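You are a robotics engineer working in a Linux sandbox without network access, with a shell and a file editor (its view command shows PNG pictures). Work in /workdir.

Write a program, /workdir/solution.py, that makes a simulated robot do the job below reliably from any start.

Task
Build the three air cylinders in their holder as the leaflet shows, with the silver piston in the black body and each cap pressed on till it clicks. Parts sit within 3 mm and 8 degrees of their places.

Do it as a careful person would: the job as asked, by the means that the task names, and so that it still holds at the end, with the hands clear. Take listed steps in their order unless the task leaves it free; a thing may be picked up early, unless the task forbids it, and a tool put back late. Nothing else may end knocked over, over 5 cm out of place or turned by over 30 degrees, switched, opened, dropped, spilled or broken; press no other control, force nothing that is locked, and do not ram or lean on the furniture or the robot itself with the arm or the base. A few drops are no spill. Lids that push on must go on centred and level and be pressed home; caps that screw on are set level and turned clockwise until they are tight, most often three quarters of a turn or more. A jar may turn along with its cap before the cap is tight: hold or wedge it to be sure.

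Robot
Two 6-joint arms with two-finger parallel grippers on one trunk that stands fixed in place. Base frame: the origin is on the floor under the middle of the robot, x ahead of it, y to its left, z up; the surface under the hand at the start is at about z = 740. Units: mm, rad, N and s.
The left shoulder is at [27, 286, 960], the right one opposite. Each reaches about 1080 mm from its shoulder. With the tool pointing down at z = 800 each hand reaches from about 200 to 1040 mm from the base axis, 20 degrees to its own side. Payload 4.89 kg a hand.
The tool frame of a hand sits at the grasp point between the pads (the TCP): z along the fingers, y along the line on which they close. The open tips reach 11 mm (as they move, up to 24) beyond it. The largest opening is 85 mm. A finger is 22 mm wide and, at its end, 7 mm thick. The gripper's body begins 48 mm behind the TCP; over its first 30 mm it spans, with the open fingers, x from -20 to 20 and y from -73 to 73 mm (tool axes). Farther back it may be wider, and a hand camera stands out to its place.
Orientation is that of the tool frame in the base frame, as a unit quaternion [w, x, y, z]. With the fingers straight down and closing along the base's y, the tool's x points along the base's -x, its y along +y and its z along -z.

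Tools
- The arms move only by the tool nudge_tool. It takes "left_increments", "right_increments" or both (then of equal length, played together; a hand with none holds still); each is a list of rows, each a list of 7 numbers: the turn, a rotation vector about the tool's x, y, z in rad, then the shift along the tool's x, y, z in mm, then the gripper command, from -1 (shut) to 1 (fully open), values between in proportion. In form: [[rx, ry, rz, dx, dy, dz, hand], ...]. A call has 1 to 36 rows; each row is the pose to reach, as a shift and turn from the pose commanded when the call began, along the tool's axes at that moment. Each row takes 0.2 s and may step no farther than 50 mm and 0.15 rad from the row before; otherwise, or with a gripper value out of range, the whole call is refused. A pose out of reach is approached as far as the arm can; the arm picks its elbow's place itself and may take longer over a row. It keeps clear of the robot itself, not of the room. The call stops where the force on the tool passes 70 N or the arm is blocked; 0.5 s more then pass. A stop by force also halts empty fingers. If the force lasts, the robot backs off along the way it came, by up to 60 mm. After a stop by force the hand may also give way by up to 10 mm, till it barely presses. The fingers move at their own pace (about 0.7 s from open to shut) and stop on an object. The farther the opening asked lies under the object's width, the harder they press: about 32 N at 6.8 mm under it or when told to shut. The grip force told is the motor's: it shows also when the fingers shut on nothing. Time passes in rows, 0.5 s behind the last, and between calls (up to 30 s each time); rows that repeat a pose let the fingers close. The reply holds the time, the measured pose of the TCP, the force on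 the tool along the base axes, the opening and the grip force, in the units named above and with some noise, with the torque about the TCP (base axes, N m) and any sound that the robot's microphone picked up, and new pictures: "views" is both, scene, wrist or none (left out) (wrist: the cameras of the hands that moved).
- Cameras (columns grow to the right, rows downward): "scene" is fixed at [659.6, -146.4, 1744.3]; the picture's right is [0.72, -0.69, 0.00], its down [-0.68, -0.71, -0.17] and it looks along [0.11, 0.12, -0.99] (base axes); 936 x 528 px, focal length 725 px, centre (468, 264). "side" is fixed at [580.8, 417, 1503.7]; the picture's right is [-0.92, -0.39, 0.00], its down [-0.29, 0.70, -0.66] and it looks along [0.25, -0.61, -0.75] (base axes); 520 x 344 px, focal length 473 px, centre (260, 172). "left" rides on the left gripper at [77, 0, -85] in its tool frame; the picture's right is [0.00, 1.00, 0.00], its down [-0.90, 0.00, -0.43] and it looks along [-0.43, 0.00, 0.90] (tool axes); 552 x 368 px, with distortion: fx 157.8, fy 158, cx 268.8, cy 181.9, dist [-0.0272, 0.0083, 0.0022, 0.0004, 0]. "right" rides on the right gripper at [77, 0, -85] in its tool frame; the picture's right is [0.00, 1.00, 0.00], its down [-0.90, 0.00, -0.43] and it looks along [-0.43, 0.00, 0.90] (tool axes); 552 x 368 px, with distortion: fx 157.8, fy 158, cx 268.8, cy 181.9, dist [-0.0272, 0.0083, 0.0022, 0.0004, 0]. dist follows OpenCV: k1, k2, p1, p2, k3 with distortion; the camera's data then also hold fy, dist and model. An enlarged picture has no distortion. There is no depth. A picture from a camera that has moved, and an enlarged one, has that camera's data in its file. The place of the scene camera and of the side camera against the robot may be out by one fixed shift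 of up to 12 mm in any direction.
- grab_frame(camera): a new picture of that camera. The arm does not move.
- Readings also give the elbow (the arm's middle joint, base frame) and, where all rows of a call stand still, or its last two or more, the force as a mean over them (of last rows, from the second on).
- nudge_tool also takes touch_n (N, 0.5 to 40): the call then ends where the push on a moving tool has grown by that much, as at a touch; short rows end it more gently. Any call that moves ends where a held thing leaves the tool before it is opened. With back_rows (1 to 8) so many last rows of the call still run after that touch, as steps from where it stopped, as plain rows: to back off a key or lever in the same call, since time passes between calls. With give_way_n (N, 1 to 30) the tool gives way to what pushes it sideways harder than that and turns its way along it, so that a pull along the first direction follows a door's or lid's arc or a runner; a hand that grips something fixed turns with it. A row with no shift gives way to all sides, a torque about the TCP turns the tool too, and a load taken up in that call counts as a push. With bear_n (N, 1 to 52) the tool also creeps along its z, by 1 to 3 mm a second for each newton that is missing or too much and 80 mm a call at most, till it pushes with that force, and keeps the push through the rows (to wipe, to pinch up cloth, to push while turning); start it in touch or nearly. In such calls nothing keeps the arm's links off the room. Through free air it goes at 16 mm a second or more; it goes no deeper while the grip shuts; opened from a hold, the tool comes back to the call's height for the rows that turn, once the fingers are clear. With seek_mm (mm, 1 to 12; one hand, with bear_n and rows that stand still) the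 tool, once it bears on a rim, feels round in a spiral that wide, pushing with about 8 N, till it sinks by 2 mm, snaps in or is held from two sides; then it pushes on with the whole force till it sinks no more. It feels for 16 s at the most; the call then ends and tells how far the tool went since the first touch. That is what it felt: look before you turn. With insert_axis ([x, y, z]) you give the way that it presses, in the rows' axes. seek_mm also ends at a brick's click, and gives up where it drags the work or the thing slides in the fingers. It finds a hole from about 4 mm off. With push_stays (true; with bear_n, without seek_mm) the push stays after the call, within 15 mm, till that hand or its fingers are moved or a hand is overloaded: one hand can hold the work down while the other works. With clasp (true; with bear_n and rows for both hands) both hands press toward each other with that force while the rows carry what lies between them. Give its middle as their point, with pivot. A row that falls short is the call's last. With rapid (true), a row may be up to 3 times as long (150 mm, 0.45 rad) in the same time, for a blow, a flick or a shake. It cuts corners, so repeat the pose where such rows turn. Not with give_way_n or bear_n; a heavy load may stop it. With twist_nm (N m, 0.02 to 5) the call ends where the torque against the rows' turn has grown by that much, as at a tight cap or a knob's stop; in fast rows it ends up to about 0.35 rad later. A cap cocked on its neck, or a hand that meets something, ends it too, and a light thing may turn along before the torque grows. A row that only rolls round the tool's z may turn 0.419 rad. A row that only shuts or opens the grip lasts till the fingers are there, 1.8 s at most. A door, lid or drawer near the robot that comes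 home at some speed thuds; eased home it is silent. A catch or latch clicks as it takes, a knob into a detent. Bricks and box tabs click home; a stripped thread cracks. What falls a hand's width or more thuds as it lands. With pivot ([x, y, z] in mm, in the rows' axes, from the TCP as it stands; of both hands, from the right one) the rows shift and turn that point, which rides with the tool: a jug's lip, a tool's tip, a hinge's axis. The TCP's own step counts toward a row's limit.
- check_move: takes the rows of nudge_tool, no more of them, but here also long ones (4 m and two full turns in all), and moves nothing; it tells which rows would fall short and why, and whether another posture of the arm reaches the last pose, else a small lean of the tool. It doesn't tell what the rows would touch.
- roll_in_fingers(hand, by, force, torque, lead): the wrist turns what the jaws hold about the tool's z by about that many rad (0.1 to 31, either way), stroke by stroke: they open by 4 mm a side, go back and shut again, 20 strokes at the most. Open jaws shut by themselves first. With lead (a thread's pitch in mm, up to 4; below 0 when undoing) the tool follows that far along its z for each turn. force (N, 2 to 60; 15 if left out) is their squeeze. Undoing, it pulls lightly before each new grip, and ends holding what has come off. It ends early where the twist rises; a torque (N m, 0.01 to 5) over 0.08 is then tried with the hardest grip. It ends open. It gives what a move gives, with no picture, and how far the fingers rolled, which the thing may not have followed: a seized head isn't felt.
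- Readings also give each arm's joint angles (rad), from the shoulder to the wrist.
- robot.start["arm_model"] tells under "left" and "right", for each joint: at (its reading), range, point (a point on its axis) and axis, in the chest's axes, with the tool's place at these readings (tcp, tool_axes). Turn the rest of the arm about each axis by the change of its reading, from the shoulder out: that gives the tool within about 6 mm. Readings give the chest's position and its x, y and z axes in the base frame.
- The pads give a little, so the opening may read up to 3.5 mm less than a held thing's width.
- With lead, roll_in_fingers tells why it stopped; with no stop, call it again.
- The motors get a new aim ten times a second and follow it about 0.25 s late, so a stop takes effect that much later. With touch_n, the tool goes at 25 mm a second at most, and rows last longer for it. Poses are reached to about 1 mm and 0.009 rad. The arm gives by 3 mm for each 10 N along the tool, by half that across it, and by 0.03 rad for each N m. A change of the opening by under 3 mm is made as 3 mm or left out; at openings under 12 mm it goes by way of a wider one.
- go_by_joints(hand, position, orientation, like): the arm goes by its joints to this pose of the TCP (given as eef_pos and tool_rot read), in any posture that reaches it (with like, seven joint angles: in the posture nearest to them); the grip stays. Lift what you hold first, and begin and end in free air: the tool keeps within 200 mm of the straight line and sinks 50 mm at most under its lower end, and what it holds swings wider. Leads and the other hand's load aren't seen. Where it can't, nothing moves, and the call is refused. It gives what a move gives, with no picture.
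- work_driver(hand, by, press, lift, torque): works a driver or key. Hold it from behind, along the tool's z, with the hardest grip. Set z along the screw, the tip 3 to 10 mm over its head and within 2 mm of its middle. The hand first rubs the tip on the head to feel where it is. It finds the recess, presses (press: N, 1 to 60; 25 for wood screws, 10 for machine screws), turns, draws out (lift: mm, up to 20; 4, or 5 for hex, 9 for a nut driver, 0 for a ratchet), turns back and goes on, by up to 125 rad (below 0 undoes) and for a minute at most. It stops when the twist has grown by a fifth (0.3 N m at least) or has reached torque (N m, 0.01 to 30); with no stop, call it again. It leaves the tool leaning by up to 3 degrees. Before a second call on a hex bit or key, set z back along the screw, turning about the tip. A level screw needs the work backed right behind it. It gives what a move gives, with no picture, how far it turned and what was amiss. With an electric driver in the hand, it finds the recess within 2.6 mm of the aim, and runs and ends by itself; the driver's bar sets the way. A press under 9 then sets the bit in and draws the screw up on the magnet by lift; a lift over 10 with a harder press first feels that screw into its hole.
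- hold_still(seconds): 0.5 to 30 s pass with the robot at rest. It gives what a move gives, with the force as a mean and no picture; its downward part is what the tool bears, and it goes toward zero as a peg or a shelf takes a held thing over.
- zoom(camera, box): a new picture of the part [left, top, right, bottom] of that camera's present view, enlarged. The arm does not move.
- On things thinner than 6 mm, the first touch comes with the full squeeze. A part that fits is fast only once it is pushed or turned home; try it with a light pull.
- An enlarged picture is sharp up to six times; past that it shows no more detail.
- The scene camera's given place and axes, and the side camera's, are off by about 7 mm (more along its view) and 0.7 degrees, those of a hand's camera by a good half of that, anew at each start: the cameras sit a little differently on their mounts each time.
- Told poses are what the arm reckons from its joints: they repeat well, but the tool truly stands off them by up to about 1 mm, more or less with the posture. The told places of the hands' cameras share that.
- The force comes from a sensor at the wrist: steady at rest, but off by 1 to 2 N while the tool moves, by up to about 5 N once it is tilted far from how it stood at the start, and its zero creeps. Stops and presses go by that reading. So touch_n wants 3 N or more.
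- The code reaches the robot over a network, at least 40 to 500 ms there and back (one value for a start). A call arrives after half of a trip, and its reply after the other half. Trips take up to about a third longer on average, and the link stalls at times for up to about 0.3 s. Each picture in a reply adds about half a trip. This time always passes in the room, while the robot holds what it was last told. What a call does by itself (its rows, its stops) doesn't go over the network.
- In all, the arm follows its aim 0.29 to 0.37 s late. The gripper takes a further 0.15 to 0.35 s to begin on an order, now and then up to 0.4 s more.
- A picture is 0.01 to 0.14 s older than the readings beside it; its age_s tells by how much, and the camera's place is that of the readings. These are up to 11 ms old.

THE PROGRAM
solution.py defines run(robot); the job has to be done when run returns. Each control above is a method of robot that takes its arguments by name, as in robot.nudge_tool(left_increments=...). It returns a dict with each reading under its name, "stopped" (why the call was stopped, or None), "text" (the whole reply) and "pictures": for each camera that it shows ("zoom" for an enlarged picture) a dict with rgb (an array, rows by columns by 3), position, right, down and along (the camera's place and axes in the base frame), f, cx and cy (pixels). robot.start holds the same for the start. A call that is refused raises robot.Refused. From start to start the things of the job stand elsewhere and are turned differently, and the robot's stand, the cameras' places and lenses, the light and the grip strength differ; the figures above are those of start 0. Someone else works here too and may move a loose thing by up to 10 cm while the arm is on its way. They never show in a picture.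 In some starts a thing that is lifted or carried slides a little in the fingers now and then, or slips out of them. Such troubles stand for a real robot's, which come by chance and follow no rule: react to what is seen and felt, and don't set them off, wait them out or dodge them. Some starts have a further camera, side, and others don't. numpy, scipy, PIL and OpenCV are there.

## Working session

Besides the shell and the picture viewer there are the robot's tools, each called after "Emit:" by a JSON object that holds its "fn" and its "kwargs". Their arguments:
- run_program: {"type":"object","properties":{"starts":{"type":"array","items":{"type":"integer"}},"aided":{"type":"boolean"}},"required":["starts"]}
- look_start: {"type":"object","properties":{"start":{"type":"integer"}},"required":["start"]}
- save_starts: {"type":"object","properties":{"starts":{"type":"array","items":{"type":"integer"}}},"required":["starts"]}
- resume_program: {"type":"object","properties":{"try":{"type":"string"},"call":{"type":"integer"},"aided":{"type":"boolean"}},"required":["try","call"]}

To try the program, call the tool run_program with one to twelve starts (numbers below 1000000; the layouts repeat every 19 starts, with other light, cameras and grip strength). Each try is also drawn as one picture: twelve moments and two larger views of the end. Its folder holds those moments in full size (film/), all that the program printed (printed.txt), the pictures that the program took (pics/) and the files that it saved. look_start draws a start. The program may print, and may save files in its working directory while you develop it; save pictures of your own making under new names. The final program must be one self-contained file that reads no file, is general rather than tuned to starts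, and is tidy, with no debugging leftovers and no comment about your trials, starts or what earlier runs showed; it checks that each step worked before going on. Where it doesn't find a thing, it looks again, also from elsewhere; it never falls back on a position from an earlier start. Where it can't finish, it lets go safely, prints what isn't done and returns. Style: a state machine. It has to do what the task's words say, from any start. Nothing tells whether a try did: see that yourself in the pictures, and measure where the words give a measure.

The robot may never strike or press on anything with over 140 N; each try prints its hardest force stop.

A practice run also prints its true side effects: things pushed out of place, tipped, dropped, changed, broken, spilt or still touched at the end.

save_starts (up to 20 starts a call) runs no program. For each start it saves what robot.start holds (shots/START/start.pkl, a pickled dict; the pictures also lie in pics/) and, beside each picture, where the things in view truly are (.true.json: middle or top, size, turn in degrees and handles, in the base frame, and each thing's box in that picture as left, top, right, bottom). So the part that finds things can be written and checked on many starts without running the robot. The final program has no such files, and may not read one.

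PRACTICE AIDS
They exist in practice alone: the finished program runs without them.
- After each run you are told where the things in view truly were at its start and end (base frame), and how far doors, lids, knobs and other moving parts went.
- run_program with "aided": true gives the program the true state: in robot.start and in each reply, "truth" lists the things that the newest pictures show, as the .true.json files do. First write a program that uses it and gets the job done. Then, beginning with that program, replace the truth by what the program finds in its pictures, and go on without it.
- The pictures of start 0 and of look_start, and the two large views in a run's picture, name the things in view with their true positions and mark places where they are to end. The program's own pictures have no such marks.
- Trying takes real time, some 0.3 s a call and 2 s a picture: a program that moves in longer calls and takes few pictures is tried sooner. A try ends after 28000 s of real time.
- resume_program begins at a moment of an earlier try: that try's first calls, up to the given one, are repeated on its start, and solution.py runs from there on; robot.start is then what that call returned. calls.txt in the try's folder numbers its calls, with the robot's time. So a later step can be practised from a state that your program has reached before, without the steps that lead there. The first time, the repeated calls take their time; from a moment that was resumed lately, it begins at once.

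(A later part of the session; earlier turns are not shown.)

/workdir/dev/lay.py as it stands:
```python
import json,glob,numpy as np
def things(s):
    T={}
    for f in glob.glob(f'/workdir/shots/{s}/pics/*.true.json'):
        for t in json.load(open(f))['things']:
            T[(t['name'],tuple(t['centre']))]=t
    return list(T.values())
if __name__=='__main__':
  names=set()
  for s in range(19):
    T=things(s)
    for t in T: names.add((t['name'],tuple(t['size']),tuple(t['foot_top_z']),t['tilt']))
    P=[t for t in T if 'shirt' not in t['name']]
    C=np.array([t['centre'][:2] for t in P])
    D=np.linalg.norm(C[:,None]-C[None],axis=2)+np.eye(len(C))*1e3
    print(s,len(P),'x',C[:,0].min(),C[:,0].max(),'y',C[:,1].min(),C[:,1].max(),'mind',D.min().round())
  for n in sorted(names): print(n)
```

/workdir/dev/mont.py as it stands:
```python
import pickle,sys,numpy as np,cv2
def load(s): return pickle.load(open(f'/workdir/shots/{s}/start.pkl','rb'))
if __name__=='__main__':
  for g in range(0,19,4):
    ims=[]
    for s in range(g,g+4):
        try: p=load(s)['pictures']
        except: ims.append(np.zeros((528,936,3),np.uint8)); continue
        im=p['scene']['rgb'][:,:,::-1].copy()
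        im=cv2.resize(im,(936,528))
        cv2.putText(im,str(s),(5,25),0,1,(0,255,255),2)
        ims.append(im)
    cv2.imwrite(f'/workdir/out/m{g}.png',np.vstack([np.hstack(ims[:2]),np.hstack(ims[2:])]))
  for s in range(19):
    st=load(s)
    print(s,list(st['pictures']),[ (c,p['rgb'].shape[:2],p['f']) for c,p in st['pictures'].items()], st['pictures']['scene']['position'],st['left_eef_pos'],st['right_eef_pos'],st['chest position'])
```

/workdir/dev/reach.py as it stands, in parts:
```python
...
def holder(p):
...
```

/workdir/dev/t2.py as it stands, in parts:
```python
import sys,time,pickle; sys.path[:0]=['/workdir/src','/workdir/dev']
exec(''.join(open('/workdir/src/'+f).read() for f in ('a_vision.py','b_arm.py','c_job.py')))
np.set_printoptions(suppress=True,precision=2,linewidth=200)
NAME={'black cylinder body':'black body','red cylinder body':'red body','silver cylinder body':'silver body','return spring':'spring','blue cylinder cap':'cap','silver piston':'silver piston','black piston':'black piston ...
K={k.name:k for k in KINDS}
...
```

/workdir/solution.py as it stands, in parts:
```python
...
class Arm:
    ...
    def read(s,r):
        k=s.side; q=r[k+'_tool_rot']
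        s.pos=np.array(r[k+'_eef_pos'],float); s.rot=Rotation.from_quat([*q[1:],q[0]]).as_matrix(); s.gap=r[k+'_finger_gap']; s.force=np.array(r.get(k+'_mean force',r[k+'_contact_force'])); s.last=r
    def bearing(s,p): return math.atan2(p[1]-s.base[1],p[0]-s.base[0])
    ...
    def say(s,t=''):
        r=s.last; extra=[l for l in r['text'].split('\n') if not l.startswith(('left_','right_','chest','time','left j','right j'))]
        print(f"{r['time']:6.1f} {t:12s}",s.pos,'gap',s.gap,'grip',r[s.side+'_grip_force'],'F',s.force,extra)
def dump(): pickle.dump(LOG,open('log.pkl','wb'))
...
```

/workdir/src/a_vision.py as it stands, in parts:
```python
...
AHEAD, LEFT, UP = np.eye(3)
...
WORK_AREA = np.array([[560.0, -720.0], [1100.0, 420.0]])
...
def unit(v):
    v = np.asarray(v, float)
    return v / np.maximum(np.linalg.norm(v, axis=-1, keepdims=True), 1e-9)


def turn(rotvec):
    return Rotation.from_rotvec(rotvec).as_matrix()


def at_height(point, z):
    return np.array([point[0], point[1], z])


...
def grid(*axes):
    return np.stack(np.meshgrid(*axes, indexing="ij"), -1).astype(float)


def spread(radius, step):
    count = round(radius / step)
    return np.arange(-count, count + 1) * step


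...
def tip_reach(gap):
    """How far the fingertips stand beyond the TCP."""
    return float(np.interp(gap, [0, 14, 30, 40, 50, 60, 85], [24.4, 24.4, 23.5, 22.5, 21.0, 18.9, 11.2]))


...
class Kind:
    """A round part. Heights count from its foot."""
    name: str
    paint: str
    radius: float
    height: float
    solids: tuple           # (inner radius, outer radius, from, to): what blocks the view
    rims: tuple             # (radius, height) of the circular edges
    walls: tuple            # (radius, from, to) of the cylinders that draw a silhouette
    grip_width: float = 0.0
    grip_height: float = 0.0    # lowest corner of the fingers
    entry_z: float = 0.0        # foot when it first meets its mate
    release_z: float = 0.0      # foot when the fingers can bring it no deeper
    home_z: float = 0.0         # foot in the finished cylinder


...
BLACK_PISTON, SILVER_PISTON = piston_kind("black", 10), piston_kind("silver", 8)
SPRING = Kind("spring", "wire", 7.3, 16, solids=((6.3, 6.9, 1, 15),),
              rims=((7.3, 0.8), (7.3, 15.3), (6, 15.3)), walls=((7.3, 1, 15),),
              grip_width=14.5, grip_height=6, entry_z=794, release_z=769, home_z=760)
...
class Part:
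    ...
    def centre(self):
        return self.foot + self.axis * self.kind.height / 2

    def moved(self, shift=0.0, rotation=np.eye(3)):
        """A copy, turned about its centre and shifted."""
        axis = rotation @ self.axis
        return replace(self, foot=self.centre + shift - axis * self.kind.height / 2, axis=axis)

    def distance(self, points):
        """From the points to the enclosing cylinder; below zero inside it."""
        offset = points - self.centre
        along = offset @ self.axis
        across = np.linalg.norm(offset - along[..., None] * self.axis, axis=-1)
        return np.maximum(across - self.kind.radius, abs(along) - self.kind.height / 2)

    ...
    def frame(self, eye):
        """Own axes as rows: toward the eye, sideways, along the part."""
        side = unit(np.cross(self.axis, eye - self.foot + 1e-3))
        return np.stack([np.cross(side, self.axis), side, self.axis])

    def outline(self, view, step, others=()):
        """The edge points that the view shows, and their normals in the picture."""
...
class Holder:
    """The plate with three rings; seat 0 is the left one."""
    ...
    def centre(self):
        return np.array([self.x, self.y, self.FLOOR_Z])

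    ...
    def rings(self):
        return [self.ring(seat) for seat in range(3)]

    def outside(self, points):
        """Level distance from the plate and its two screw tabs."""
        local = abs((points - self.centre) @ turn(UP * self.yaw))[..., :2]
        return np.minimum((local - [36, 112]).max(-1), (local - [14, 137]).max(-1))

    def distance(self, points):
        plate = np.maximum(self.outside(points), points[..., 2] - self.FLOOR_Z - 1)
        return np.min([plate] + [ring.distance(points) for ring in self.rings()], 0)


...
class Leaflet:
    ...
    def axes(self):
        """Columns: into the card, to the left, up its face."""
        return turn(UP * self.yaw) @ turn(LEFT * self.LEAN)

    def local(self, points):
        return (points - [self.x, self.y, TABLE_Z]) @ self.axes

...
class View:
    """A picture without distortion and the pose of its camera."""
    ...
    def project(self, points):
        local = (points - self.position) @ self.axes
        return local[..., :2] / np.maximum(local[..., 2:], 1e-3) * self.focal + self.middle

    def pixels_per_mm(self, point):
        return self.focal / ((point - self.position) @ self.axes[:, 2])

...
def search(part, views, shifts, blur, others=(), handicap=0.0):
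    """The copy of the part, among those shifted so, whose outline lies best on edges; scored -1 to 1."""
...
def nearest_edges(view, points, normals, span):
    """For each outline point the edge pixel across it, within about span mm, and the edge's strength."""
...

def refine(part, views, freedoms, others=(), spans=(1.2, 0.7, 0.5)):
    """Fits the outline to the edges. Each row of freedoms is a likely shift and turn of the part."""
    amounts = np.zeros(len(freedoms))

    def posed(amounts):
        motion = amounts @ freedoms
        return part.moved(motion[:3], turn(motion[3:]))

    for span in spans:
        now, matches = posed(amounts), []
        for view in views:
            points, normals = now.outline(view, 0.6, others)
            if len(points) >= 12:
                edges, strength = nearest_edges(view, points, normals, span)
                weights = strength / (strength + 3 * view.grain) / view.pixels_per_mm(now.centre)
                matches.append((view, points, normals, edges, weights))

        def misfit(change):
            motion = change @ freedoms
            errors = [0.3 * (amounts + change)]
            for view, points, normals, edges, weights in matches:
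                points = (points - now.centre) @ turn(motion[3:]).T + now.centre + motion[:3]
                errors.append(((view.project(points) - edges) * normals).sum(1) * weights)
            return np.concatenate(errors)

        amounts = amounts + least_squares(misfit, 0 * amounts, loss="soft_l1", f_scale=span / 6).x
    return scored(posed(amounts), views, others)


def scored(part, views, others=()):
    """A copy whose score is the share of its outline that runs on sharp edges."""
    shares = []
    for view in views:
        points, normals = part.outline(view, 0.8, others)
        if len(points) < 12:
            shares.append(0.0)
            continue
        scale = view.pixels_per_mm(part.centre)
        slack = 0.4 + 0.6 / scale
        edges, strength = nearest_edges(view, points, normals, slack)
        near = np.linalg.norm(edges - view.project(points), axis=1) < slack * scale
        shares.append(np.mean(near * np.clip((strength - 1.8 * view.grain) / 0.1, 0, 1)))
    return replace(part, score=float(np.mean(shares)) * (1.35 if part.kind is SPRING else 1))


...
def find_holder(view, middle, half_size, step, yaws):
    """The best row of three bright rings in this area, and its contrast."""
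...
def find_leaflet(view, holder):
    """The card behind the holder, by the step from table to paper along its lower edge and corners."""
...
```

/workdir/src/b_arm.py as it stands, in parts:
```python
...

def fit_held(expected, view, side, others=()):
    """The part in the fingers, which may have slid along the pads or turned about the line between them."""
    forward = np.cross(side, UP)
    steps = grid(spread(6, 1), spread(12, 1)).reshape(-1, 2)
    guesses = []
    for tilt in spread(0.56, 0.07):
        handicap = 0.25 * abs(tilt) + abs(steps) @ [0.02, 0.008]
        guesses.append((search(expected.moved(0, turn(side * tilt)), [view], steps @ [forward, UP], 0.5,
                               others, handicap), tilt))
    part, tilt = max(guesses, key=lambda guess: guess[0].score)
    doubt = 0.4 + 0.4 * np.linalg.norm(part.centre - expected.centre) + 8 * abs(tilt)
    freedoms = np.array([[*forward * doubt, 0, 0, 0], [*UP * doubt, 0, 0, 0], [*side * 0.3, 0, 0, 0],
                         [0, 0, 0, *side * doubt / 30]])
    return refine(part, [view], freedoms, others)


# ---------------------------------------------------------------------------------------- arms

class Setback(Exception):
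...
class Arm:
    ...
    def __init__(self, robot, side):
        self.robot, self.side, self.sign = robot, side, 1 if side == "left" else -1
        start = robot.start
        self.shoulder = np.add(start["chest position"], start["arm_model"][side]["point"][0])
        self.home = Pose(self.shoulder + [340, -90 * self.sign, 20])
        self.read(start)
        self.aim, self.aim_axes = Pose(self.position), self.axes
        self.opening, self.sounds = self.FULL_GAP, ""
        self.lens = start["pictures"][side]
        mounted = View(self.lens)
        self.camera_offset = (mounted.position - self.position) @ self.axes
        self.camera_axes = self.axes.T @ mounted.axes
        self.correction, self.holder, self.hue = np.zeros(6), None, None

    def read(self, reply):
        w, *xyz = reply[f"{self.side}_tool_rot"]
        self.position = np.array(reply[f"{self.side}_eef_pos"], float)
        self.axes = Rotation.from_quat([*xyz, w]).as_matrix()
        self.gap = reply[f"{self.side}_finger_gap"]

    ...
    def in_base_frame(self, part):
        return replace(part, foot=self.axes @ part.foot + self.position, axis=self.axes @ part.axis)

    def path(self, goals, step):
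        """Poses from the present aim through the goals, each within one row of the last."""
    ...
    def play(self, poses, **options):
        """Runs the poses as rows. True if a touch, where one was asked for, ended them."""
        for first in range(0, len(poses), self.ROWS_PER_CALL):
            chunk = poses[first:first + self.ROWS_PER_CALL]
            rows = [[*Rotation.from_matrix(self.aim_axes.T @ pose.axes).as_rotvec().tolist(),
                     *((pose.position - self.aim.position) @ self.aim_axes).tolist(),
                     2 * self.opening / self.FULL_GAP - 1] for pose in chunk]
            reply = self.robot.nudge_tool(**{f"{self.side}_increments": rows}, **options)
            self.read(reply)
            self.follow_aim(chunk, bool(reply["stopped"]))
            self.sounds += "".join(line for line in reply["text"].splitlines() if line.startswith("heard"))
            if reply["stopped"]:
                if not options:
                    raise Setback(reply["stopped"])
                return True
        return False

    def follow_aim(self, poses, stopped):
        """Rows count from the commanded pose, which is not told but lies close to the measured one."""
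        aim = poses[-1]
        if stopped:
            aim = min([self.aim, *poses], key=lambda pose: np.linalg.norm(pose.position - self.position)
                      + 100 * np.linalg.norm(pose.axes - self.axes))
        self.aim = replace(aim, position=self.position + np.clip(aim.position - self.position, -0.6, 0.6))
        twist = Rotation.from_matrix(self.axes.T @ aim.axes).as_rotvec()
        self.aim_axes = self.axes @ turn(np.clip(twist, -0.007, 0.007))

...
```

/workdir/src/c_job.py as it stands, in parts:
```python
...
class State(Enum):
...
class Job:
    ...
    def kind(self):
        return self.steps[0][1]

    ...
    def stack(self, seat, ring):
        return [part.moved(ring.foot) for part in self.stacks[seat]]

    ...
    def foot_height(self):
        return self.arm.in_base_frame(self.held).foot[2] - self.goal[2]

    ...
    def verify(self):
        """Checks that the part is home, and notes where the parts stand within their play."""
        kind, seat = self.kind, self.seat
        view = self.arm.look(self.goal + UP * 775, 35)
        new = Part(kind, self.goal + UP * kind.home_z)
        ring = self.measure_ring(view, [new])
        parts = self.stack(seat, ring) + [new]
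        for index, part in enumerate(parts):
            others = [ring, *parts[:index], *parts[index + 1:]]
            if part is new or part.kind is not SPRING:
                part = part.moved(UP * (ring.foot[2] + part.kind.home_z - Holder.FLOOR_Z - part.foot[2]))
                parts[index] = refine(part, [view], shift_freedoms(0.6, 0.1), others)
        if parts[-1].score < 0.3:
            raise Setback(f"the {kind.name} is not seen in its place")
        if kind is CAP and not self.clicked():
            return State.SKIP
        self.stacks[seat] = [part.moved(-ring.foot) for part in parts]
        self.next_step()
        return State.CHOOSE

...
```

View /workdir/out/a.png

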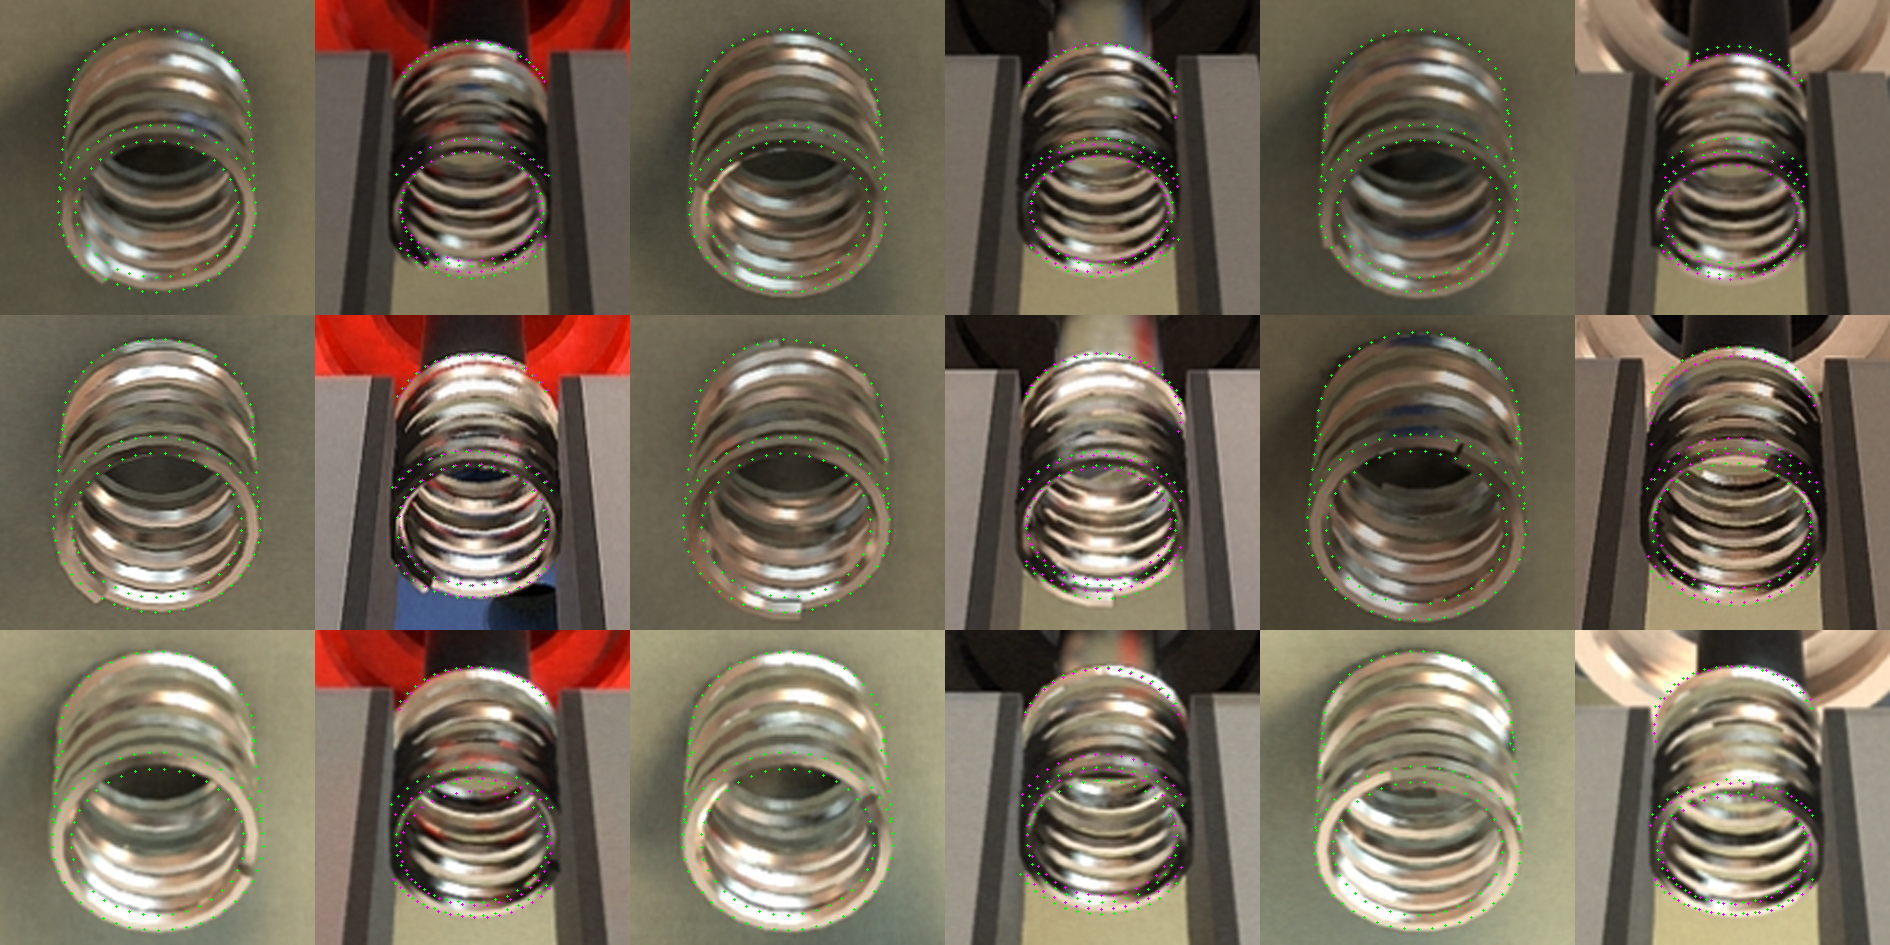

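```bash
cd /workdir/src; python - <<'E'
s=open('a_vision.py').read()
a=s.index('def refine(');b=s.index('def scored(')
s=s[:a]+'''def softened(errors, tolerance):
    """Errors whose squares grow only in proportion beyond the tolerance."""
    return errors / (1 + (errors / tolerance) ** 2) ** 0.25


def refine(part, views, freedoms, others=()):
    """Fits the outline to the edges. Each row of freedoms is a likely shift and turn of the part."""
    def posed(amounts):
        motion = amounts @ freedoms
        return part.moved(motion[:3], turn(motion[3:]))

    amounts = np.zeros(len(freedoms))
    for span in (1.2, 0.7, 0.5):
        now, matches = posed(amounts), []
        for view in views:
            points, normals = now.outline(view, 0.6, others)
            if len(points) >= 12:
                edges, strength = nearest_edges(view, points, normals, span)
                weights = strength / (strength + 3 * view.grain) / math.sqrt(len(points) / 10) / part.kind.blur
                matches.append((view, points - now.centre, normals, edges, weights))

        def misfit(change):
            motion, errors = change @ freedoms, [amounts + change]
            for view, spokes, normals, edges, weights in matches:
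                pixels = view.project(spokes @ turn(motion[3:]).T + now.centre + motion[:3])
                gaps = ((pixels - edges) * normals).sum(1) / view.pixels_per_mm(now.centre)
                errors.append(softened(gaps, span / 3) * weights)
            return np.concatenate(errors)

        amounts = amounts + least_squares(misfit, 0 * amounts).x
    return scored(posed(amounts), views, others)


'''+s[b:]
s=s.replace('''    grip_width: float = 0.0
''','''    blur: float = 0.08      # how far the edges in a picture stray from that outline
    grip_width: float = 0.0
''')
s=s.replace("rims=((7.3, 0.8), (7.3, 15.3), (6, 15.3)), walls=((7.3, 1, 15),),","rims=((7.25, 1.0), (7.25, 14.9), (6.0, 14.9)), walls=((7.2, 1, 15),), blur=0.2,")
s=s.replace("solids=((6.3, 6.9, 1, 15),)","solids=((6.3, 6.9, 1.2, 14.7),)")
s=s.replace("(1.35 if part.kind is SPRING else 1)","(1.2 if part.kind is SPRING else 1)")
open('a_vision.py','w').write(s)
s=open('b_arm.py').read()
a=s.index('def fit_held(');b=s.index('# ---------------------------------------------------------------------------------------- arms')
s=s[:a]+'''def fit_held(expected, view, side, others=()):
    """The part in the fingers, which may have slid along the pads or turned about the line between them."""
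    forward = np.cross(side, UP)

    def fitted(part, level, upward, tilt):
        freedoms = [[*forward * level, 0, 0, 0], [*UP * upward, 0, 0, 0], [*side * 0.3, 0, 0, 0],
                    [0, 0, 0, *side * tilt]]
        return refine(part, [view], np.array(freedoms), others)

    steps = grid(spread(6, 1), spread(12, 1)).reshape(-1, 2)
    guesses = [search(expected.moved(0, turn(side * tilt)), [view], steps @ [forward, UP], 0.5, others,
                      handicap=0.2 * abs(tilt) + abs(steps) @ [0.025, 0.008]) for tilt in spread(0.56, 0.07)]
    steady = fitted(expected, 0.3, 0.4, 0.01)
    slid = fitted(max(guesses, key=lambda guess: guess.score), 1.0, 2.0, 0.06)
    return slid if slid.score > steady.score + 0.1 else steady


'''+s[b:]
open('b_arm.py','w').write(s)
E
cd ../dev; python t2.py 004_start0 004_start1 004_start5 | grep -v "^left\|^right" | cut -c1-150 | awk 'NR%1==0' | grep -v body
```

```text
black piston r  0 False 2 1.16 0.92 z-0.19 held 0.68 [-0.03 -0.38 -2.21] -30.6 ring 0.98 [0.01 0.04 0.12] [ 0.19 -0.06  0.13] new 0.80 [0.6  0.22]
silver pistonr  0 True 1 0.96 0.92 z 0.04 held 0.94 [-0.34 -0.22 -0.33] -0.4 ring 0.86 [0.25 0.08 0.1 ] [0.17 0.24 0.08] new 0.86 [ 0.4  -0.49]
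black piston l 27 True 1 0.88 0.92 z-0.22 held 0.96 [-0.33 -0.67 -0.03] -0.1 ring 0.96 [ 0.67 -0.05  0.24] [ 0.67 -0.13  0.33] new 0.85 [-1.49  0.16]
spring       r  0 True 1 1.10 1.11 z 0.04 held 1.03 [ 0.2  -0.1   0.24] -0.0 ring 0.92 [-0.1   0.02  0.07] [-0.12  0.02  0.14] new 1.10 [-0.08 -0.72]
spring       r  0 True 1 0.91 1.10 z 0.04 held 1.07 [ 0.14 -0.12  0.16]  0.0 ring 0.87 [ 0.1   0.04 -0.13] [ 0.08 -0.14  0.  ] new 0.99 [-0.05 -0.2 ]
spring       r  0 True 1 1.07 1.09 z-0.06 held 0.98 [-0.08  0.01 -0.09]  0.0 ring 0.89 [ 0.31 -0.1   0.02] [ 0.18 -0.17  0.02] new 0.36 [ 0.49 -0.69]
cap          r  0 True 1 0.94 0.90 z 0.11 held 0.94 [-0.38 -0.13  0.21]  0.9 ring 0.96 [ 0.06 -0.05  0.27] [ 0.05 -0.02  0.18] new 0.97 [0.8  0.38]
cap          r  0 True 1 0.95 0.88 z 0.35 held 0.91 [-0.41 -0.01  0.2 ]  1.0 ring 0.88 [ 0.3   0.05 -0.03] [ 0.15 -0.04  0.01] new 0.91 [0.81 0.05]
cap          r 12 True 1 0.98 0.99 z-0.70 held 0.94 [-1.28 -0.18 -0.45] -9.3 ring 0.95 [ 0.15 -0.07 -0.09] [ 0.39 -0.17  0.23] new 0.43 [-0.22  0.13]
black piston l  0 True 1 0.88 0.94 z 0.17 held 0.96 [ 0.08 -0.19  0.19] -0.4 ring 0.98 [ 0.39  0.15 -0.13] [0.51 0.24 0.02] new 0.81 [-0.73 -0.29]
silver pistonl  0 True 1 0.94 0.91 z-0.01 held 0.97 [0.1  0.32 0.14] -0.5 ring 0.91 [ 0.19  0.21 -0.08] [ 0.29 -0.07  0.  ] new 0.82 [-0.75  0.17]
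black piston r  0 True 1 0.95 0.98 z 0.19 held 0.96 [-0.02 -0.01  0.13] -0.7 ring 0.98 [-0.    0.16  0.07] [-0.01  0.08  0.18] new 0.85 [0.87 0.27]
spring       l  0 True 1 1.11 1.12 z-0.28 held 1.11 [0.04 0.07 0.04] -0.1 ring 0.89 [ 0.3   0.18 -0.01] [ 0.33  0.04 -0.09] new 0.91 [-0.02 -0.44]
spring       l  0 True 1 1.15 1.10 z 0.09 held 1.05 [ 0.03 -0.09  0.05] -0.0 ring 0.92 [0.1  0.13 0.04] [ 0.45  0.35 -0.  ] new 1.13 [-0.03 -0.51]
spring       r  0 True 1 1.15 1.14 z 0.11 held 1.06 [ 0.15 -0.05  0.22] -0.2 ring 0.98 [-0.09  0.13  0.07] [-0.04  0.17  0.02] new 1.06 [ 0.4  -0.03]
cap          r  3 True 1 0.89 0.99 z-0.27 held 0.95 [ 0.18 -0.05  0.4 ]  0.6 ring 0.93 [-0.21 -0.09  0.08] [0.25 0.1  0.09] new 0.97 [0.81 0.54]
cap          r  0 True 1 0.93 0.98 z-0.55 held 0.93 [-0.32  0.41 -0.08]  0.6 ring 0.93 [-0.19  0.18  0.05] [0.12 0.18 0.01] new 0.95 [0.84 0.09]
cap          r 12 True 1 0.79 0.73 z-0.78 held 0.96 [-0.17  0.03  0.1 ]  0.7 ring 0.94 [ 0.02 -0.03 -0.14] [ 0.04  0.14 -0.1 ] new 0.96 [0.86 0.04]
black piston r  0 True 1 0.81 0.97 z-0.05 held 0.97 [-0.16  0.24  0.01] -0.2 ring 0.96 [-0.06  0.01  0.02] [ 0.01  0.11 -0.01] new 0.84 [-0.81 -0.24]
silver pistonl 15 True 1 0.96 0.93 z-0.29 held 0.90 [-0.05  0.56 -0.21] -0.2 ring 0.95 [ 0.21 -0.24 -0.07] [ 0.3  -0.42  0.27] new 0.85 [0.78 0.49]
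black piston r  0 True 1 0.86 0.96 z 0.52 held 0.98 [0.16 0.06 0.46] -0.7 ring 0.92 [ 0.28  0.06 -0.07] [0.37 0.07 0.04] new 0.68 [-0.38  0.71]
spring       r  0 True 1 0.57 1.10 z-0.07 held 1.02 [-0.03  0.13 -0.02] -0.0 ring 0.85 [-0.05  0.02 -0.06] [-0.02 -0.07 -0.06] new 1.09 [-0.16  0.28]
spring       r  0 True 1 1.16 1.12 z 0.06 held 1.05 [0.13 0.09 0.19] -0.0 ring 0.88 [ 0.03 -0.22 -0.03] [0.19 0.08 0.03] new 1.03 [0.42 0.15]
spring       r  6 True 1 0.80 1.13 z 0.03 held 1.04 [0.04 0.17 0.07]  0.1 ring 0.96 [ 0.07 -0.06  0.05] [ 0.13 -0.06 -0.13] new 1.05 [-0.22 -0.49]
cap          r  0 True 1 0.83 0.86 z 0.33 held 0.92 [-0.22  0.34  0.69]  0.9 ring 0.89 [ 0.07 -0.   -0.12] [-0.02 -0.08 -0.04] new 0.96 [0.72 0.81]
cap          r  0 True 1 0.98 0.94 z-0.52 held 0.94 [-0.03  0.6   0.16]  0.6 ring 0.89 [ 0.06  0.27 -0.11] [ 0.24  0.06 -0.13] new 0.95 [0.71 0.73]
cap          r 12 True 1 0.77 0.98 z-0.68 held 0.95 [-0.24  0.18  0.12]  0.6 ring 0.89 [ 0.19  0.01 -0.18] [ 0.08 -0.07 -0.16] new 0.96 [ 0.72 -0.6 ]
```

```bash
cd /workdir; sed -i 's/steady = fitted(expected, 0.3, 0.4, 0.01)/steady = fitted(expected, 0.3, 0.4, 0.003)/' src/b_arm.py; sed -i 's/if parts\[-1\].score < 0.3:/if parts[-1].score < 0.5:/' src/c_job.py
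cat > dev/wrap.py <<'E'


# ---- development logging
import pickle as _pk, time as _tm
np.set_printoptions(suppress=True, precision=2, linewidth=200)
class _Spy:
    def __init__(s, robot):
        s._r = robot; s.start = robot.start; s.Refused = robot.Refused; s.log = [('start', {}, s._slim(robot.start))]; s.t = 0
    def _slim(s, r):
        r = dict(r)
        r['pictures'] = {c: {k: (cv2.imencode('.png', v)[1] if k == 'rgb' else v) for k, v in p.items()} for c, p in (r.get('pictures') or {}).items()}
        return r
    def __getattr__(s, name):
        def call(**kw):
            r = getattr(s._r, name)(**kw); s.log.append((name, kw, s._slim(r))); s.t = r.get('time', s.t)
            if name == 'nudge_tool':
                ex = [l[:150] for l in r['text'].split('\n') if not l.startswith(('left_', 'right_', 'chest', 'time')) and 'changed by as much' not in l]
                if ex: print('      #%d' % (len(s.log) - 1), ex)
            return r
        return call
def _trace(name):
    f = getattr(Job, name)
    def g(s):
        n = len(s.robot.log); step = '%s%d' % (s.kind.name, s.seat) if s.steps else ''
        held = s.held
        try:
            out = f(s)
        finally:
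            info = ''
            if name == 'calibrate': info = [(a.correction[:3].round(1).tolist(), a.holder and a.holder.centre[:2].round(1).tolist()) for a in s.arms]
            if name in ('survey', 'search'): info = ' '.join('%s:%.2f' % (p.kind.name[0] + p.kind.name.split()[-1][:2], p.score) for p in s.loose)
            if name == 'locate' and s.grasp: info = '%s lean %.2f yaw %.2f cost %.0f %s %.2f' % (s.arm.side, s.grasp.lean, s.grasp.yaw, s.grasp.cost, s.grasp.part.foot[:2].round(), s.grasp.part.score)
            if name == 'pick': info = 'gap %.1f' % s.arm.gap
            if name == 'align' and s.held is not None: info = 'slid %s tilt %.1f score %.2f' % (s.held.centre - held.centre, np.degrees(np.cross(held.axis, s.held.axis)[1]), s.held.score)
            if name in ('insert', 'press') and s.held is not None: info = 'off %s z %.1f' % ((s.arm.in_base_frame(s.held).foot - s.goal)[:2], s.foot_height())
            if name == 'verify' and step: info = [(p.foot[:2].round(1).tolist(), round(p.score, 2)) for p in s.stacks[int(step[-1])]]
            if name not in ('choose', 'release'): print('%5.0f #%d %s %s' % (s.robot.t, n, step, name), info)
        return out
    setattr(Job, name, g)
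for _s in State:
    if _s is not State.DONE: _trace(_s.name.lower())
def run(robot):
    spy = _Spy(robot); t0 = _tm.time()
    try:
        Job(spy).run()
    finally:
        print('wall', round(_tm.time() - t0), 'cpu', round(_tm.process_time()))
        if not hasattr(robot, 'is_mock'): _pk.dump(spy.log, open('log.pkl', 'wb'))
E
cat > dev/build.sh <<'E'
#!/bin/sh
# build.sh [extra files...] -> solution.py
cd /workdir; cat src/a_vision.py src/b_arm.py src/c_job.py "$@" > solution.py
E
chmod +x dev/build.sh
cat > dev/mock.py <<'E'
import sys,math,time,numpy as np,cv2
sys.path[:0]=['/workdir','/workdir/dev']
from scipy.spatial.transform import Rotation as Rot
from mont import load
from lay import things
import solution as S
UP=np.array([0,0,1.])
NAME={'black cylinder body':'black body','red cylinder body':'red body','silver cylinder body':'silver body','return spring':'spring','blue cylinder cap':'cap','silver piston':'silver piston','black piston':'black piston'}
K={k.name:k for k in S.KINDS}
COL={'red':(235,35,20),'black':(28,24,22),'silver':(185,150,125),'wire':(200,185,165),'blue':(55,85,140)}
def solids(k):
    if k is S.RING: return [(20.58,26.98,0,8.2)]
    if 'body' in k.name: b=k.rims[3][0]; return [(16,20,0.3,24.4),(b,16,0.3,20.2),(0,b,0.3,4)]
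    if 'piston' in k.name: return [(0,k.radius,0.2,6),(0,5,6,38),(0,4.1,38,40)]
    if k is S.SPRING: return [(6,7.25,z,z+.7) for z in np.linspace(.8,14.4,6)]
    return [(5.8,19.9,4,14.9),(10,15.8,0,4)]
class Refused(Exception): pass
class Mock:
    is_mock=True; Refused=Refused
    def __init__(s,start,events=(),seed=0):
        s.rng=np.random.default_rng(seed); st=load(start); s.start=dict(st); s.events=list(events); s.time=0; s.picks=0
        v=S.View(st['pictures']['scene']); h,_=S.find_holder(v,S.WORK_AREA.mean(0),(270,570),2,[0.]); s.leaf=S.find_leaflet(v,h)
        s.parts=[S.Part(K[NAME[t['name']]],S.at_height(t['centre'],740)) for t in things(start) if t['name'] in NAME]
        s.leaf.x+=840-h.x; s.holder=S.Holder(840,h.y,0); s.stack=[[],[],[]]; s.snapped=[]
        for p in s.parts:
            while s.holder.outside(p.foot)<p.kind.radius+1: p.foot[:2]+=S.unit(p.foot-s.holder.centre)[:2]
        s.a={}
        for k in('left','right'):
            q=st[k+'_tool_rot']; R=Rot.from_quat([*q[1:],q[0]]).as_matrix(); p=np.array(st[k+'_eef_pos']); c=S.View(st['pictures'][k])
            s.a[k]=dict(p=p,R=R,cp=p.copy(),gap=85.,held=None,co=(c.position-p)@R,cR=R.T@c.axes,err=np.r_[s.rng.normal(0,3,3),s.rng.normal(0,.005,3)],n=0)
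        s.serr=np.r_[s.rng.normal(0,7,3),s.rng.normal(0,.005,3)]
    def render(s,pic,err,hand=None):
        H,W=pic['size']; v=S.View(dict(pic,rgb=np.zeros((8,8,3),np.uint8)),err); o=v.position
        uu,vv=np.meshgrid(np.arange(W),np.arange(H)); D=np.dstack([(uu-pic['cx'])/pic['f'],(vv-pic['cy'])/pic['f'],uu*0+1.])@v.axes.T
        with np.errstate(all='ignore'):
            T=np.where(D[...,2]<0,(740-o[2])/D[...,2],1e5); X=o+D*T[...,None]; img=np.empty((H,W,3),np.float32); img[:]=(140,100,75)
            img[(X[...,0]>600)&(X[...,1]>s.holder.y-560)]=(140,130,98); img[(X[...,0]>600)&(X[...,1]>s.holder.y+355)]=(235,205,175)
            t=(750-o[2])/D[...,2]; m=(s.holder.outside(o+D*t[...,None])<0)&(t>0); img[m]=(60,62,75); T[m]=t[m]
            e=s.leaf.local(o); d=D@s.leaf.axes; t=-e[0]/d[...,0]; Y=e+d*t[...,None]; m=(t>0)&(t<T)&(abs(Y[...,1])<210)&(Y[...,2]>0)&(Y[...,2]<297); img[m]=(235,200,170); T[m]=t[m]
            for p in s.parts+s.holder.rings():
                if (p.centre-o)@v.axes[:,2]<30: continue
                c=v.project(p.centre); r=45*v.pixels_per_mm(p.centre); x0,x1,y0,y1=[int(np.clip(a,0,n)) for a,n in((c[0]-r,W),(c[0]+r,W),(c[1]-r,H),(c[1]+r,H))]
                if x1<=x0 or y1<=y0: continue
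                F=p.frame(o); e=F@(o-p.foot); d=D[y0:y1,x0:x1]@F.T; TT=T[y0:y1,x0:x1]; I=img[y0:y1,x0:x1]; col=np.array(COL[p.kind.paint])
                a=d[...,0]**2+d[...,1]**2; b=d[...,0]*e[0]+d[...,1]*e[1]; c=e[0]**2+e[1]**2
                def put(t,m,sh): m=m&(t>0)&(t<TT); TT[m]=t[m]; I[m]=col*sh
                for ri,ro,z0,z1 in solids(p.kind):
                    for z in(z0,z1): t=(z-e[2])/d[...,2]; q=a*t*t+2*b*t+c; put(t,(q<=ro*ro)&(q>=ri*ri),1.0 if z>5 or ri else .85)
                    for rr,sg,sh in((ro,-1,.68),(ri,1,.45)):
                        if rr: t=(-b+sg*np.sqrt(b*b-a*(c-rr*rr)))/a; z=e[2]+t*d[...,2]; put(t,(z>=z0)&(z<=z1),sh)
            if hand:
                e=(o-hand['p'])@hand['R']; d=D@hand['R']; g=hand['gap']/2; tip=S.tip_reach(2*g)
                for lo,hi in (((-11,g,-14),(11,g+7,tip)),((-8,g+7,-40),(8,g+14,tip-8))):
                    for m in(1,-1):
                        a=(np.array(lo)*[1,m,1]-e)/d; b=(np.array(hi)*[1,m,1]-e)/d; t0=np.minimum(a,b).max(-1); mm=(t0<np.maximum(a,b).min(-1))&(t0<T)&(t0>0); img[mm]=(95,85,80) if lo[0]<-9 else (40,35,30); T[mm]=t0[mm]
        img=cv2.GaussianBlur(img,(0,0),.7)+s.rng.normal(0,1.2,img.shape).astype(np.float32)
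        return dict(pic,rgb=np.clip(img,0,255).astype(np.uint8))
    def cam(s,c):
        p=dict(s.start['pictures'][c]); p['size']=p['rgb'].shape[:2]
        if c=='scene': return p,s.serr,None
        a=s.a[c]; M=a['R']@a['cR']; p.update(position=a['p']+a['R']@a['co'],right=M[:,0],down=M[:,1],along=M[:,2]); return p,a['err'],a
    def grab_frame(s,camera): return dict(pictures={camera:s.render(*s.cam(camera))},text='',stopped=None)
    def zoom(s,camera,box):
        p,e,h=s.cam(camera); k=p['size'][1]/(box[2]-box[0]); p.update(f=p['f']*k,cx=(p['cx']-box[0])*k,cy=(p['cy']-box[1])*k,size=(int((box[3]-box[1])*k),p['size'][1]))
        return dict(pictures={'zoom':s.render(p,e,h)},text='',stopped=None)
    def seat_of(s,p,tol):
        for i,r in enumerate(s.holder.rings()):
            if np.linalg.norm((p.foot-r.foot)[:2])<tol: return i
    def lowest(s,p): return S.lowest_point(p) if hasattr(S,'lowest_point') else p.foot[2]
    def blocked(s,p):
        i=s.seat_of(p,1.8)
        if i is not None and p.axis[2]>.99: return p.foot[2]<p.kind.release_z
        if s.seat_of(p,12) is not None: return p.foot[2]<p.kind.entry_z
        return s.lowest(p)<739.2
    def lay(s,p,xy,how):
        h=S.turn(UP*s.rng.uniform(0,6.3))@[1,0,0]
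        if how=='up': p.axis=UP.copy()
        elif how=='down': p.axis=-UP
        else: p.axis=S.unit(h-UP*((p.kind.radius-5)/32 if 'piston' in p.kind.name else 0))
        p.foot=np.r_[xy,760.]; p.foot[2]+=740-s.lowest(p)
    def free(s,xy):
        while True:
            q=np.r_[xy+s.rng.uniform(-70,70,2),750]
            if q[0]>640 and s.holder.outside(q)>45 and s.leaf.distance(q)>45 and all(p.distance(q)>45 for p in s.parts): return q[:2]
    def settle(s,p):
        i=s.seat_of(p,1.8)
        if i is not None and p.axis[2]>.99: p.foot=S.at_height(p.foot,p.kind.home_z); p.axis=UP.copy(); s.stack[i].append(p)
        elif s.holder.outside(p.foot)<0: print('   MOCK: let go over the holder'); s.lay(p,s.free(p.foot[:2]),'side')
        else:
            if s.lowest(p)>744: print('   MOCK: dropped from',s.lowest(p)-740)
            if abs(p.axis[2])>.96: s.lay(p,p.foot[:2],'up' if p.axis[2]>0 else 'down')
            else: p.axis=S.unit(S.unit(p.axis*[1,1,0])-UP*((p.kind.radius-5)/32 if 'piston' in p.kind.name else 0)); p.foot[2]+=740-s.lowest(p)
    def nudge_tool(s,touch_n=None,bear_n=None,**kw):
        stop=None; text=[]
        for k,a in s.a.items():
            rows=kw.get(k+'_increments')
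            if not rows: continue
            rows=np.array(rows); d=np.diff(np.vstack([np.zeros(7),rows]),axis=0)
            if len(rows)>36 or np.linalg.norm(d[:,:3],axis=1).max()>.15 or np.linalg.norm(d[:,3:6],axis=1).max()>50 or abs(rows[:,6]).max()>1: raise RuntimeError('refused %s'%d)
            p0,R0=a['cp'].copy(),a['R'].copy()
            for r in rows:
                s.time+=.2; old=a['cp'],a['p'],a['R']; a['cp']=p0+R0@r[3:6]; a['p']=np.round(a['cp']); a['R']=R0@S.turn(r[:3]); want=(r[6]+1)*42.5
                def carry():
                    if a['held']: p,f,x=a['held']; p.foot=a['p']+a['R']@f; p.axis=a['R']@x; return p
                p=carry()
                if p and a['p'][2]<old[1][2] and s.blocked(p): a['cp'],a['p'],a['R']=old; carry(); stop='touch' if touch_n else 'force'; break
                pts=np.array([(x,m*(a['gap']/2+y),S.tip_reach(a['gap'])-z) for x in(-11,0,11) for m in(1,-1) for y in(.5,7) for z in(0,15)]+[(x,y,-48) for x in(-20,20) for y in(-73,73)]+[(97,0,-80)])@a['R'].T+a['p']
                hit=[q.kind.name for q in s.parts if q is not p and q.distance(pts).min()<-1 and 'pist' not in q.kind.name and not any(q in st for st in s.stack)]+['leaflet']*int(s.leaf.distance(pts).min()<0)+['table']*int(pts[:,2].min()<740)
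                if hit and abs(want-a['gap'])<9: print('   MOCK: hit',hit,a['p'])
                if p and want>p.kind.grip_width+1: a['held']=None; s.settle(p)
                if not a['held']:
                    if want<a['gap']-3:
                        for q in s.parts:
                            f=(q.foot-a['p'])@a['R']; x=q.axis@a['R']; ax=f+np.linspace(0,q.kind.height,20)[:,None]*x
                            if ((abs(ax[:,0])<11)&(abs(ax[:,1])<a['gap']/2)&(ax[:,2]<S.tip_reach(want))&(ax[:,2]>-14)).any() and want<q.kind.grip_width:
                                f[1]=0; x[1]=0; a['held']=q,f,S.unit(x); a['gap']=q.kind.grip_width-.4; s.picks+=1; a['n']=0; carry()
                                for st in s.stack:
                                    if q in st: st.remove(q)
                    if not a['held']: a['gap']=want
                a['n']+=1
                for ev in list(s.events):
                    if ev[1]!=s.picks: continue
                    if ev[0]=='move' and not a['held'] and a['p'][2]<ev[2]:
                        q=min([q for q in s.parts if q.foot[2]<741],key=lambda q:np.linalg.norm(q.foot-a['p']))
                        if np.linalg.norm((q.foot-a['p'])[:2])<30: s.lay(q,s.free(q.foot[:2]),'up'); print('   MOCK: moved',q.kind.name); s.events.remove(ev)
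                    elif ev[0]=='slide' and a['held'] and a['n']==6:
                        q,f,x=a['held']; n=S.Part(q.kind,f,x).moved(np.array([ev[2][0],0,ev[2][1]]),S.turn([0,ev[2][2],0])); a['held']=q,n.foot,n.axis; s.events.remove(ev); print('   MOCK: slid')
                    elif ev[0]=='drop' and a['held'] and a['n']==5:
                        q=a['held'][0]; a['held']=None; a['gap']=want; s.lay(q,s.free(q.foot[:2]),ev[2]); s.events.remove(ev); stop='the thing left the tool'; print('   MOCK: fell',q.kind.name,q.foot,q.axis)
                if stop: break
            if bear_n and bear_n>20 and a['held'] and not s.blocked(a['held'][0]) and a['held'][0].foot[2]<775: text.append('heard: snap'); s.snapped.append(1)
        s.time+=.7; r=dict(stopped=stop,text='\n'.join(text+['stopped: '+stop]*(stop not in(None,'touch')) if stop else text) or 'time',time=s.time,pictures={})
        for k,a in s.a.items(): q=Rot.from_matrix(a['R']).as_quat().round(3); r.update({k+'_eef_pos':a['p'].tolist(),k+'_tool_rot':[q[3],*q[:3]],k+'_finger_gap':a['gap'],k+'_contact_force':[0,0,0],k+'_grip_force':0})
        return r
if __name__=='__main__':
    m=Mock(int(sys.argv[1]),eval(sys.argv[2]) if len(sys.argv)>2 else ()); S.run(m)
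    print('RESULT',[[p.kind.name for p in st] for st in m.stack],len(m.snapped))
E
dev/build.sh dev/wrap.py; cd dev; time python mock.py 0 2>&1 | cut -c1-170 | head -90
```

```text
    4 #1 red body0 find_holder 
   32 #4 red body0 calibrate [([0.4, -0.4, 2.0], [840.0, -150.0]), ([3.9, 2.8, -2.0], [840.0, -150.0])]
   35 #25 red body0 survey cca:0.90 cca:0.89 bbo:0.85 cca:0.83 sbo:0.83 rbo:0.82 ssp:1.17 bpi:0.87 ssp:0.97 bpi:0.85 spi:0.73 ssp:0.51
   39 #40 red body0 locate left lean 0.10 yaw -0.38 cost 6 [850. 106.] 0.65
   44 #42 red body0 pick gap 39.6
   47 #46 red body0 align slid [ 0.09 -0.04 -0.13] tilt 0.0 score 0.83
   52 #48 red body0 insert off [-0.28 -0.12] z 750.0
   55 #53 red body0 verify [([-0.1, -0.2], 0.84)]
   63 #54 black body1 locate right lean 0.10 yaw 0.52 cost 6 [862.  34.] 0.87
   68 #57 black body1 pick gap 39.6
   70 #61 black body1 align slid [ 0.03 -0.   -0.05] tilt 0.0 score 0.86
   76 #63 black body1 insert off [0.14 0.39] z 751.9
   79 #68 black body1 verify [([0.2, 0.4], 0.83)]
   80 #69 silver body2 locate right lean 0.00 yaw 0.30 cost 0 [ 912. -159.] 0.86
   85 #71 silver body2 pick gap 39.6
   87 #75 silver body2 align slid [ 0.04  0.01 -0.03] tilt 0.0 score 0.86
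   93 #77 silver body2 insert off [-0.13 -0.01] z 749.9
   96 #82 silver body2 verify [([0.0, 0.0], 0.74)]
   98 #83 black piston0 locate right lean 0.00 yaw 0.42 cost 0 [ 670. -144.] 0.52
  103 #85 black piston0 pick gap 9.6
  105 #89 black piston0 align slid [ 0.01 -0.   -0.04] tilt -0.0 score 0.97
  112 #91 black piston0 insert off [0.03 0.19] z 754.1
  114 #96 black piston0 verify [([-0.1, -0.2], 0.83), ([0.0, -0.0], 0.85)]
  116 #97 silver piston1 locate right lean 0.00 yaw 0.38 cost 0 [ 648. -186.] 0.67
  121 #99 silver piston1 pick gap 9.6
  124 #103 silver piston1 align slid [ 0.12 -0.   -0.14] tilt 0.1 score 0.97
  131 #105 silver piston1 insert off [-0.21 -0.43] z 754.0
  133 #110 silver piston1 verify [([0.2, 0.4], 0.81), ([0.1, 0.0], 0.85)]
  140 #111 black piston2 locate left lean 0.45 yaw -0.33 cost 27 [968. 110.] 0.84
  146 #114 black piston2 pick gap 9.6
  150 #118 black piston2 align slid [ 0.01 -0.03  0.05] tilt 0.0 score 0.98
  156 #120 black piston2 insert off [-0.44 -0.46] z 755.9
  158 #125 black piston2 verify [([0.1, -0.1], 0.8), ([-0.4, -0.4], 0.93)]
  166 #126 spring0 locate right lean 0.00 yaw -0.03 cost 0 [ 872. -444.] 0.70
  171 #129 spring0 pick gap 14.1
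  175 #133 spring0 align slid [ 0.03 -0.01 -0.01] tilt 0.0 score 1.13
  182 #135 spring0 insert off [-0.15 -0.05] z 769.4
  184 #140 spring0 verify [([-0.1, -0.2], 0.83), ([0.1, 0.0], 0.8), ([0.1, 0.0], 1.06)]
  188 #141 spring1 survey cca:0.94 cca:0.89 cca:0.83 ssp:1.17 ssp:0.97
  191 #156 spring1 locate right lean 0.00 yaw 0.50 cost 0 [672. -84.] 0.65
  196 #158 spring1 pick gap 14.1
  198 #162 spring1 align slid [-0.01 -0.02 -0.  ] tilt 0.0 score 1.13
  206 #164 spring1 insert off [-0.18 -0.08] z 769.3
  208 #169 spring1 verify [([0.2, 0.4], 0.82), ([0.1, 0.0], 0.81), ([0.2, 0.1], 1.01)]
  211 #170 spring2 survey cca:0.94 cca:0.88 cca:0.83 ssp:0.97
  215 #185 spring2 locate right lean 0.00 yaw 0.39 cost 0 [ 728. -142.] 0.69
  219 #187 spring2 pick gap 14.1
  222 #191 spring2 align slid [ 0.01 -0.01 -0.  ] tilt 0.0 score 1.13
  229 #193 spring2 insert off [0.4  0.44] z 769.2
  231 #198 spring2 verify [([0.0, 0.0], 0.73), ([-0.4, -0.4], 0.82), ([0.2, 0.0], 1.07)]
  233 #199 cap0 locate right lean 0.00 yaw 0.20 cost 0 [ 726. -288.] 0.98
  237 #201 cap0 pick gap 39.6
  240 #205 cap0 align slid [-0.08  0.02  0.17] tilt -0.1 score 0.92
  247 #207 cap0 insert off [-0.27 -0.07] z 774.2
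      #210 ['heard: snap']
  249 #210 cap0 press off [-0.27 -0.07] z 774.2
  251 #213 cap0 verify [([0.3, 0.1], 0.88), ([-0.0, -0.1], 0.84), ([0.1, 0.0], 1.06), ([-0.0, 0.0], 0.98)]
  253 #214 cap1 locate right lean 0.00 yaw 0.14 cost 1 [ 780. -115.] 0.99
  258 #216 cap1 pick gap 39.6
  260 #220 cap1 align slid [-0.07  0.01  0.2 ] tilt -0.1 score 0.99
  266 #222 cap1 insert off [-0.23 -0.07] z 774.1
      #225 ['heard: snap']
  268 #225 cap1 press off [-0.23 -0.07] z 774.1
  271 #228 cap1 verify [([0.2, 0.2], 0.88), ([0.0, 0.0], 0.86), ([0.2, 0.1], 1.01), ([-0.1, -0.0], 0.96)]
  273 #229 cap2 locate right lean 0.20 yaw 0.41 cost 12 [932. -40.] 0.91
  277 #231 cap2 pick gap 39.6
  280 #235 cap2 align slid [-0.02 -0.01  0.04] tilt -0.1 score 0.97
  287 #237 cap2 insert off [-0.45  0.17] z 772.8
      #240 ['heard: snap']
  289 #240 cap2 press off [-0.45  0.17] z 772.8
  292 #243 cap2 verify [([-0.5, -0.1], 0.92), ([-0.5, -0.5], 0.93), ([0.2, 0.0], 1.07), ([-0.9, -0.2], 0.98)]
  296 #244  finish 
All three cylinders are built, and each cap clicked.
wall 71 cpu 73
RESULT [['red body', 'black piston', 'spring', 'cap'], ['black body', 'silver piston', 'spring', 'cap'], ['silver body', 'black piston', 'spring', 'cap']] 3
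real	1m12.951s
user	1m11.401s
sys	0m2.186s
```

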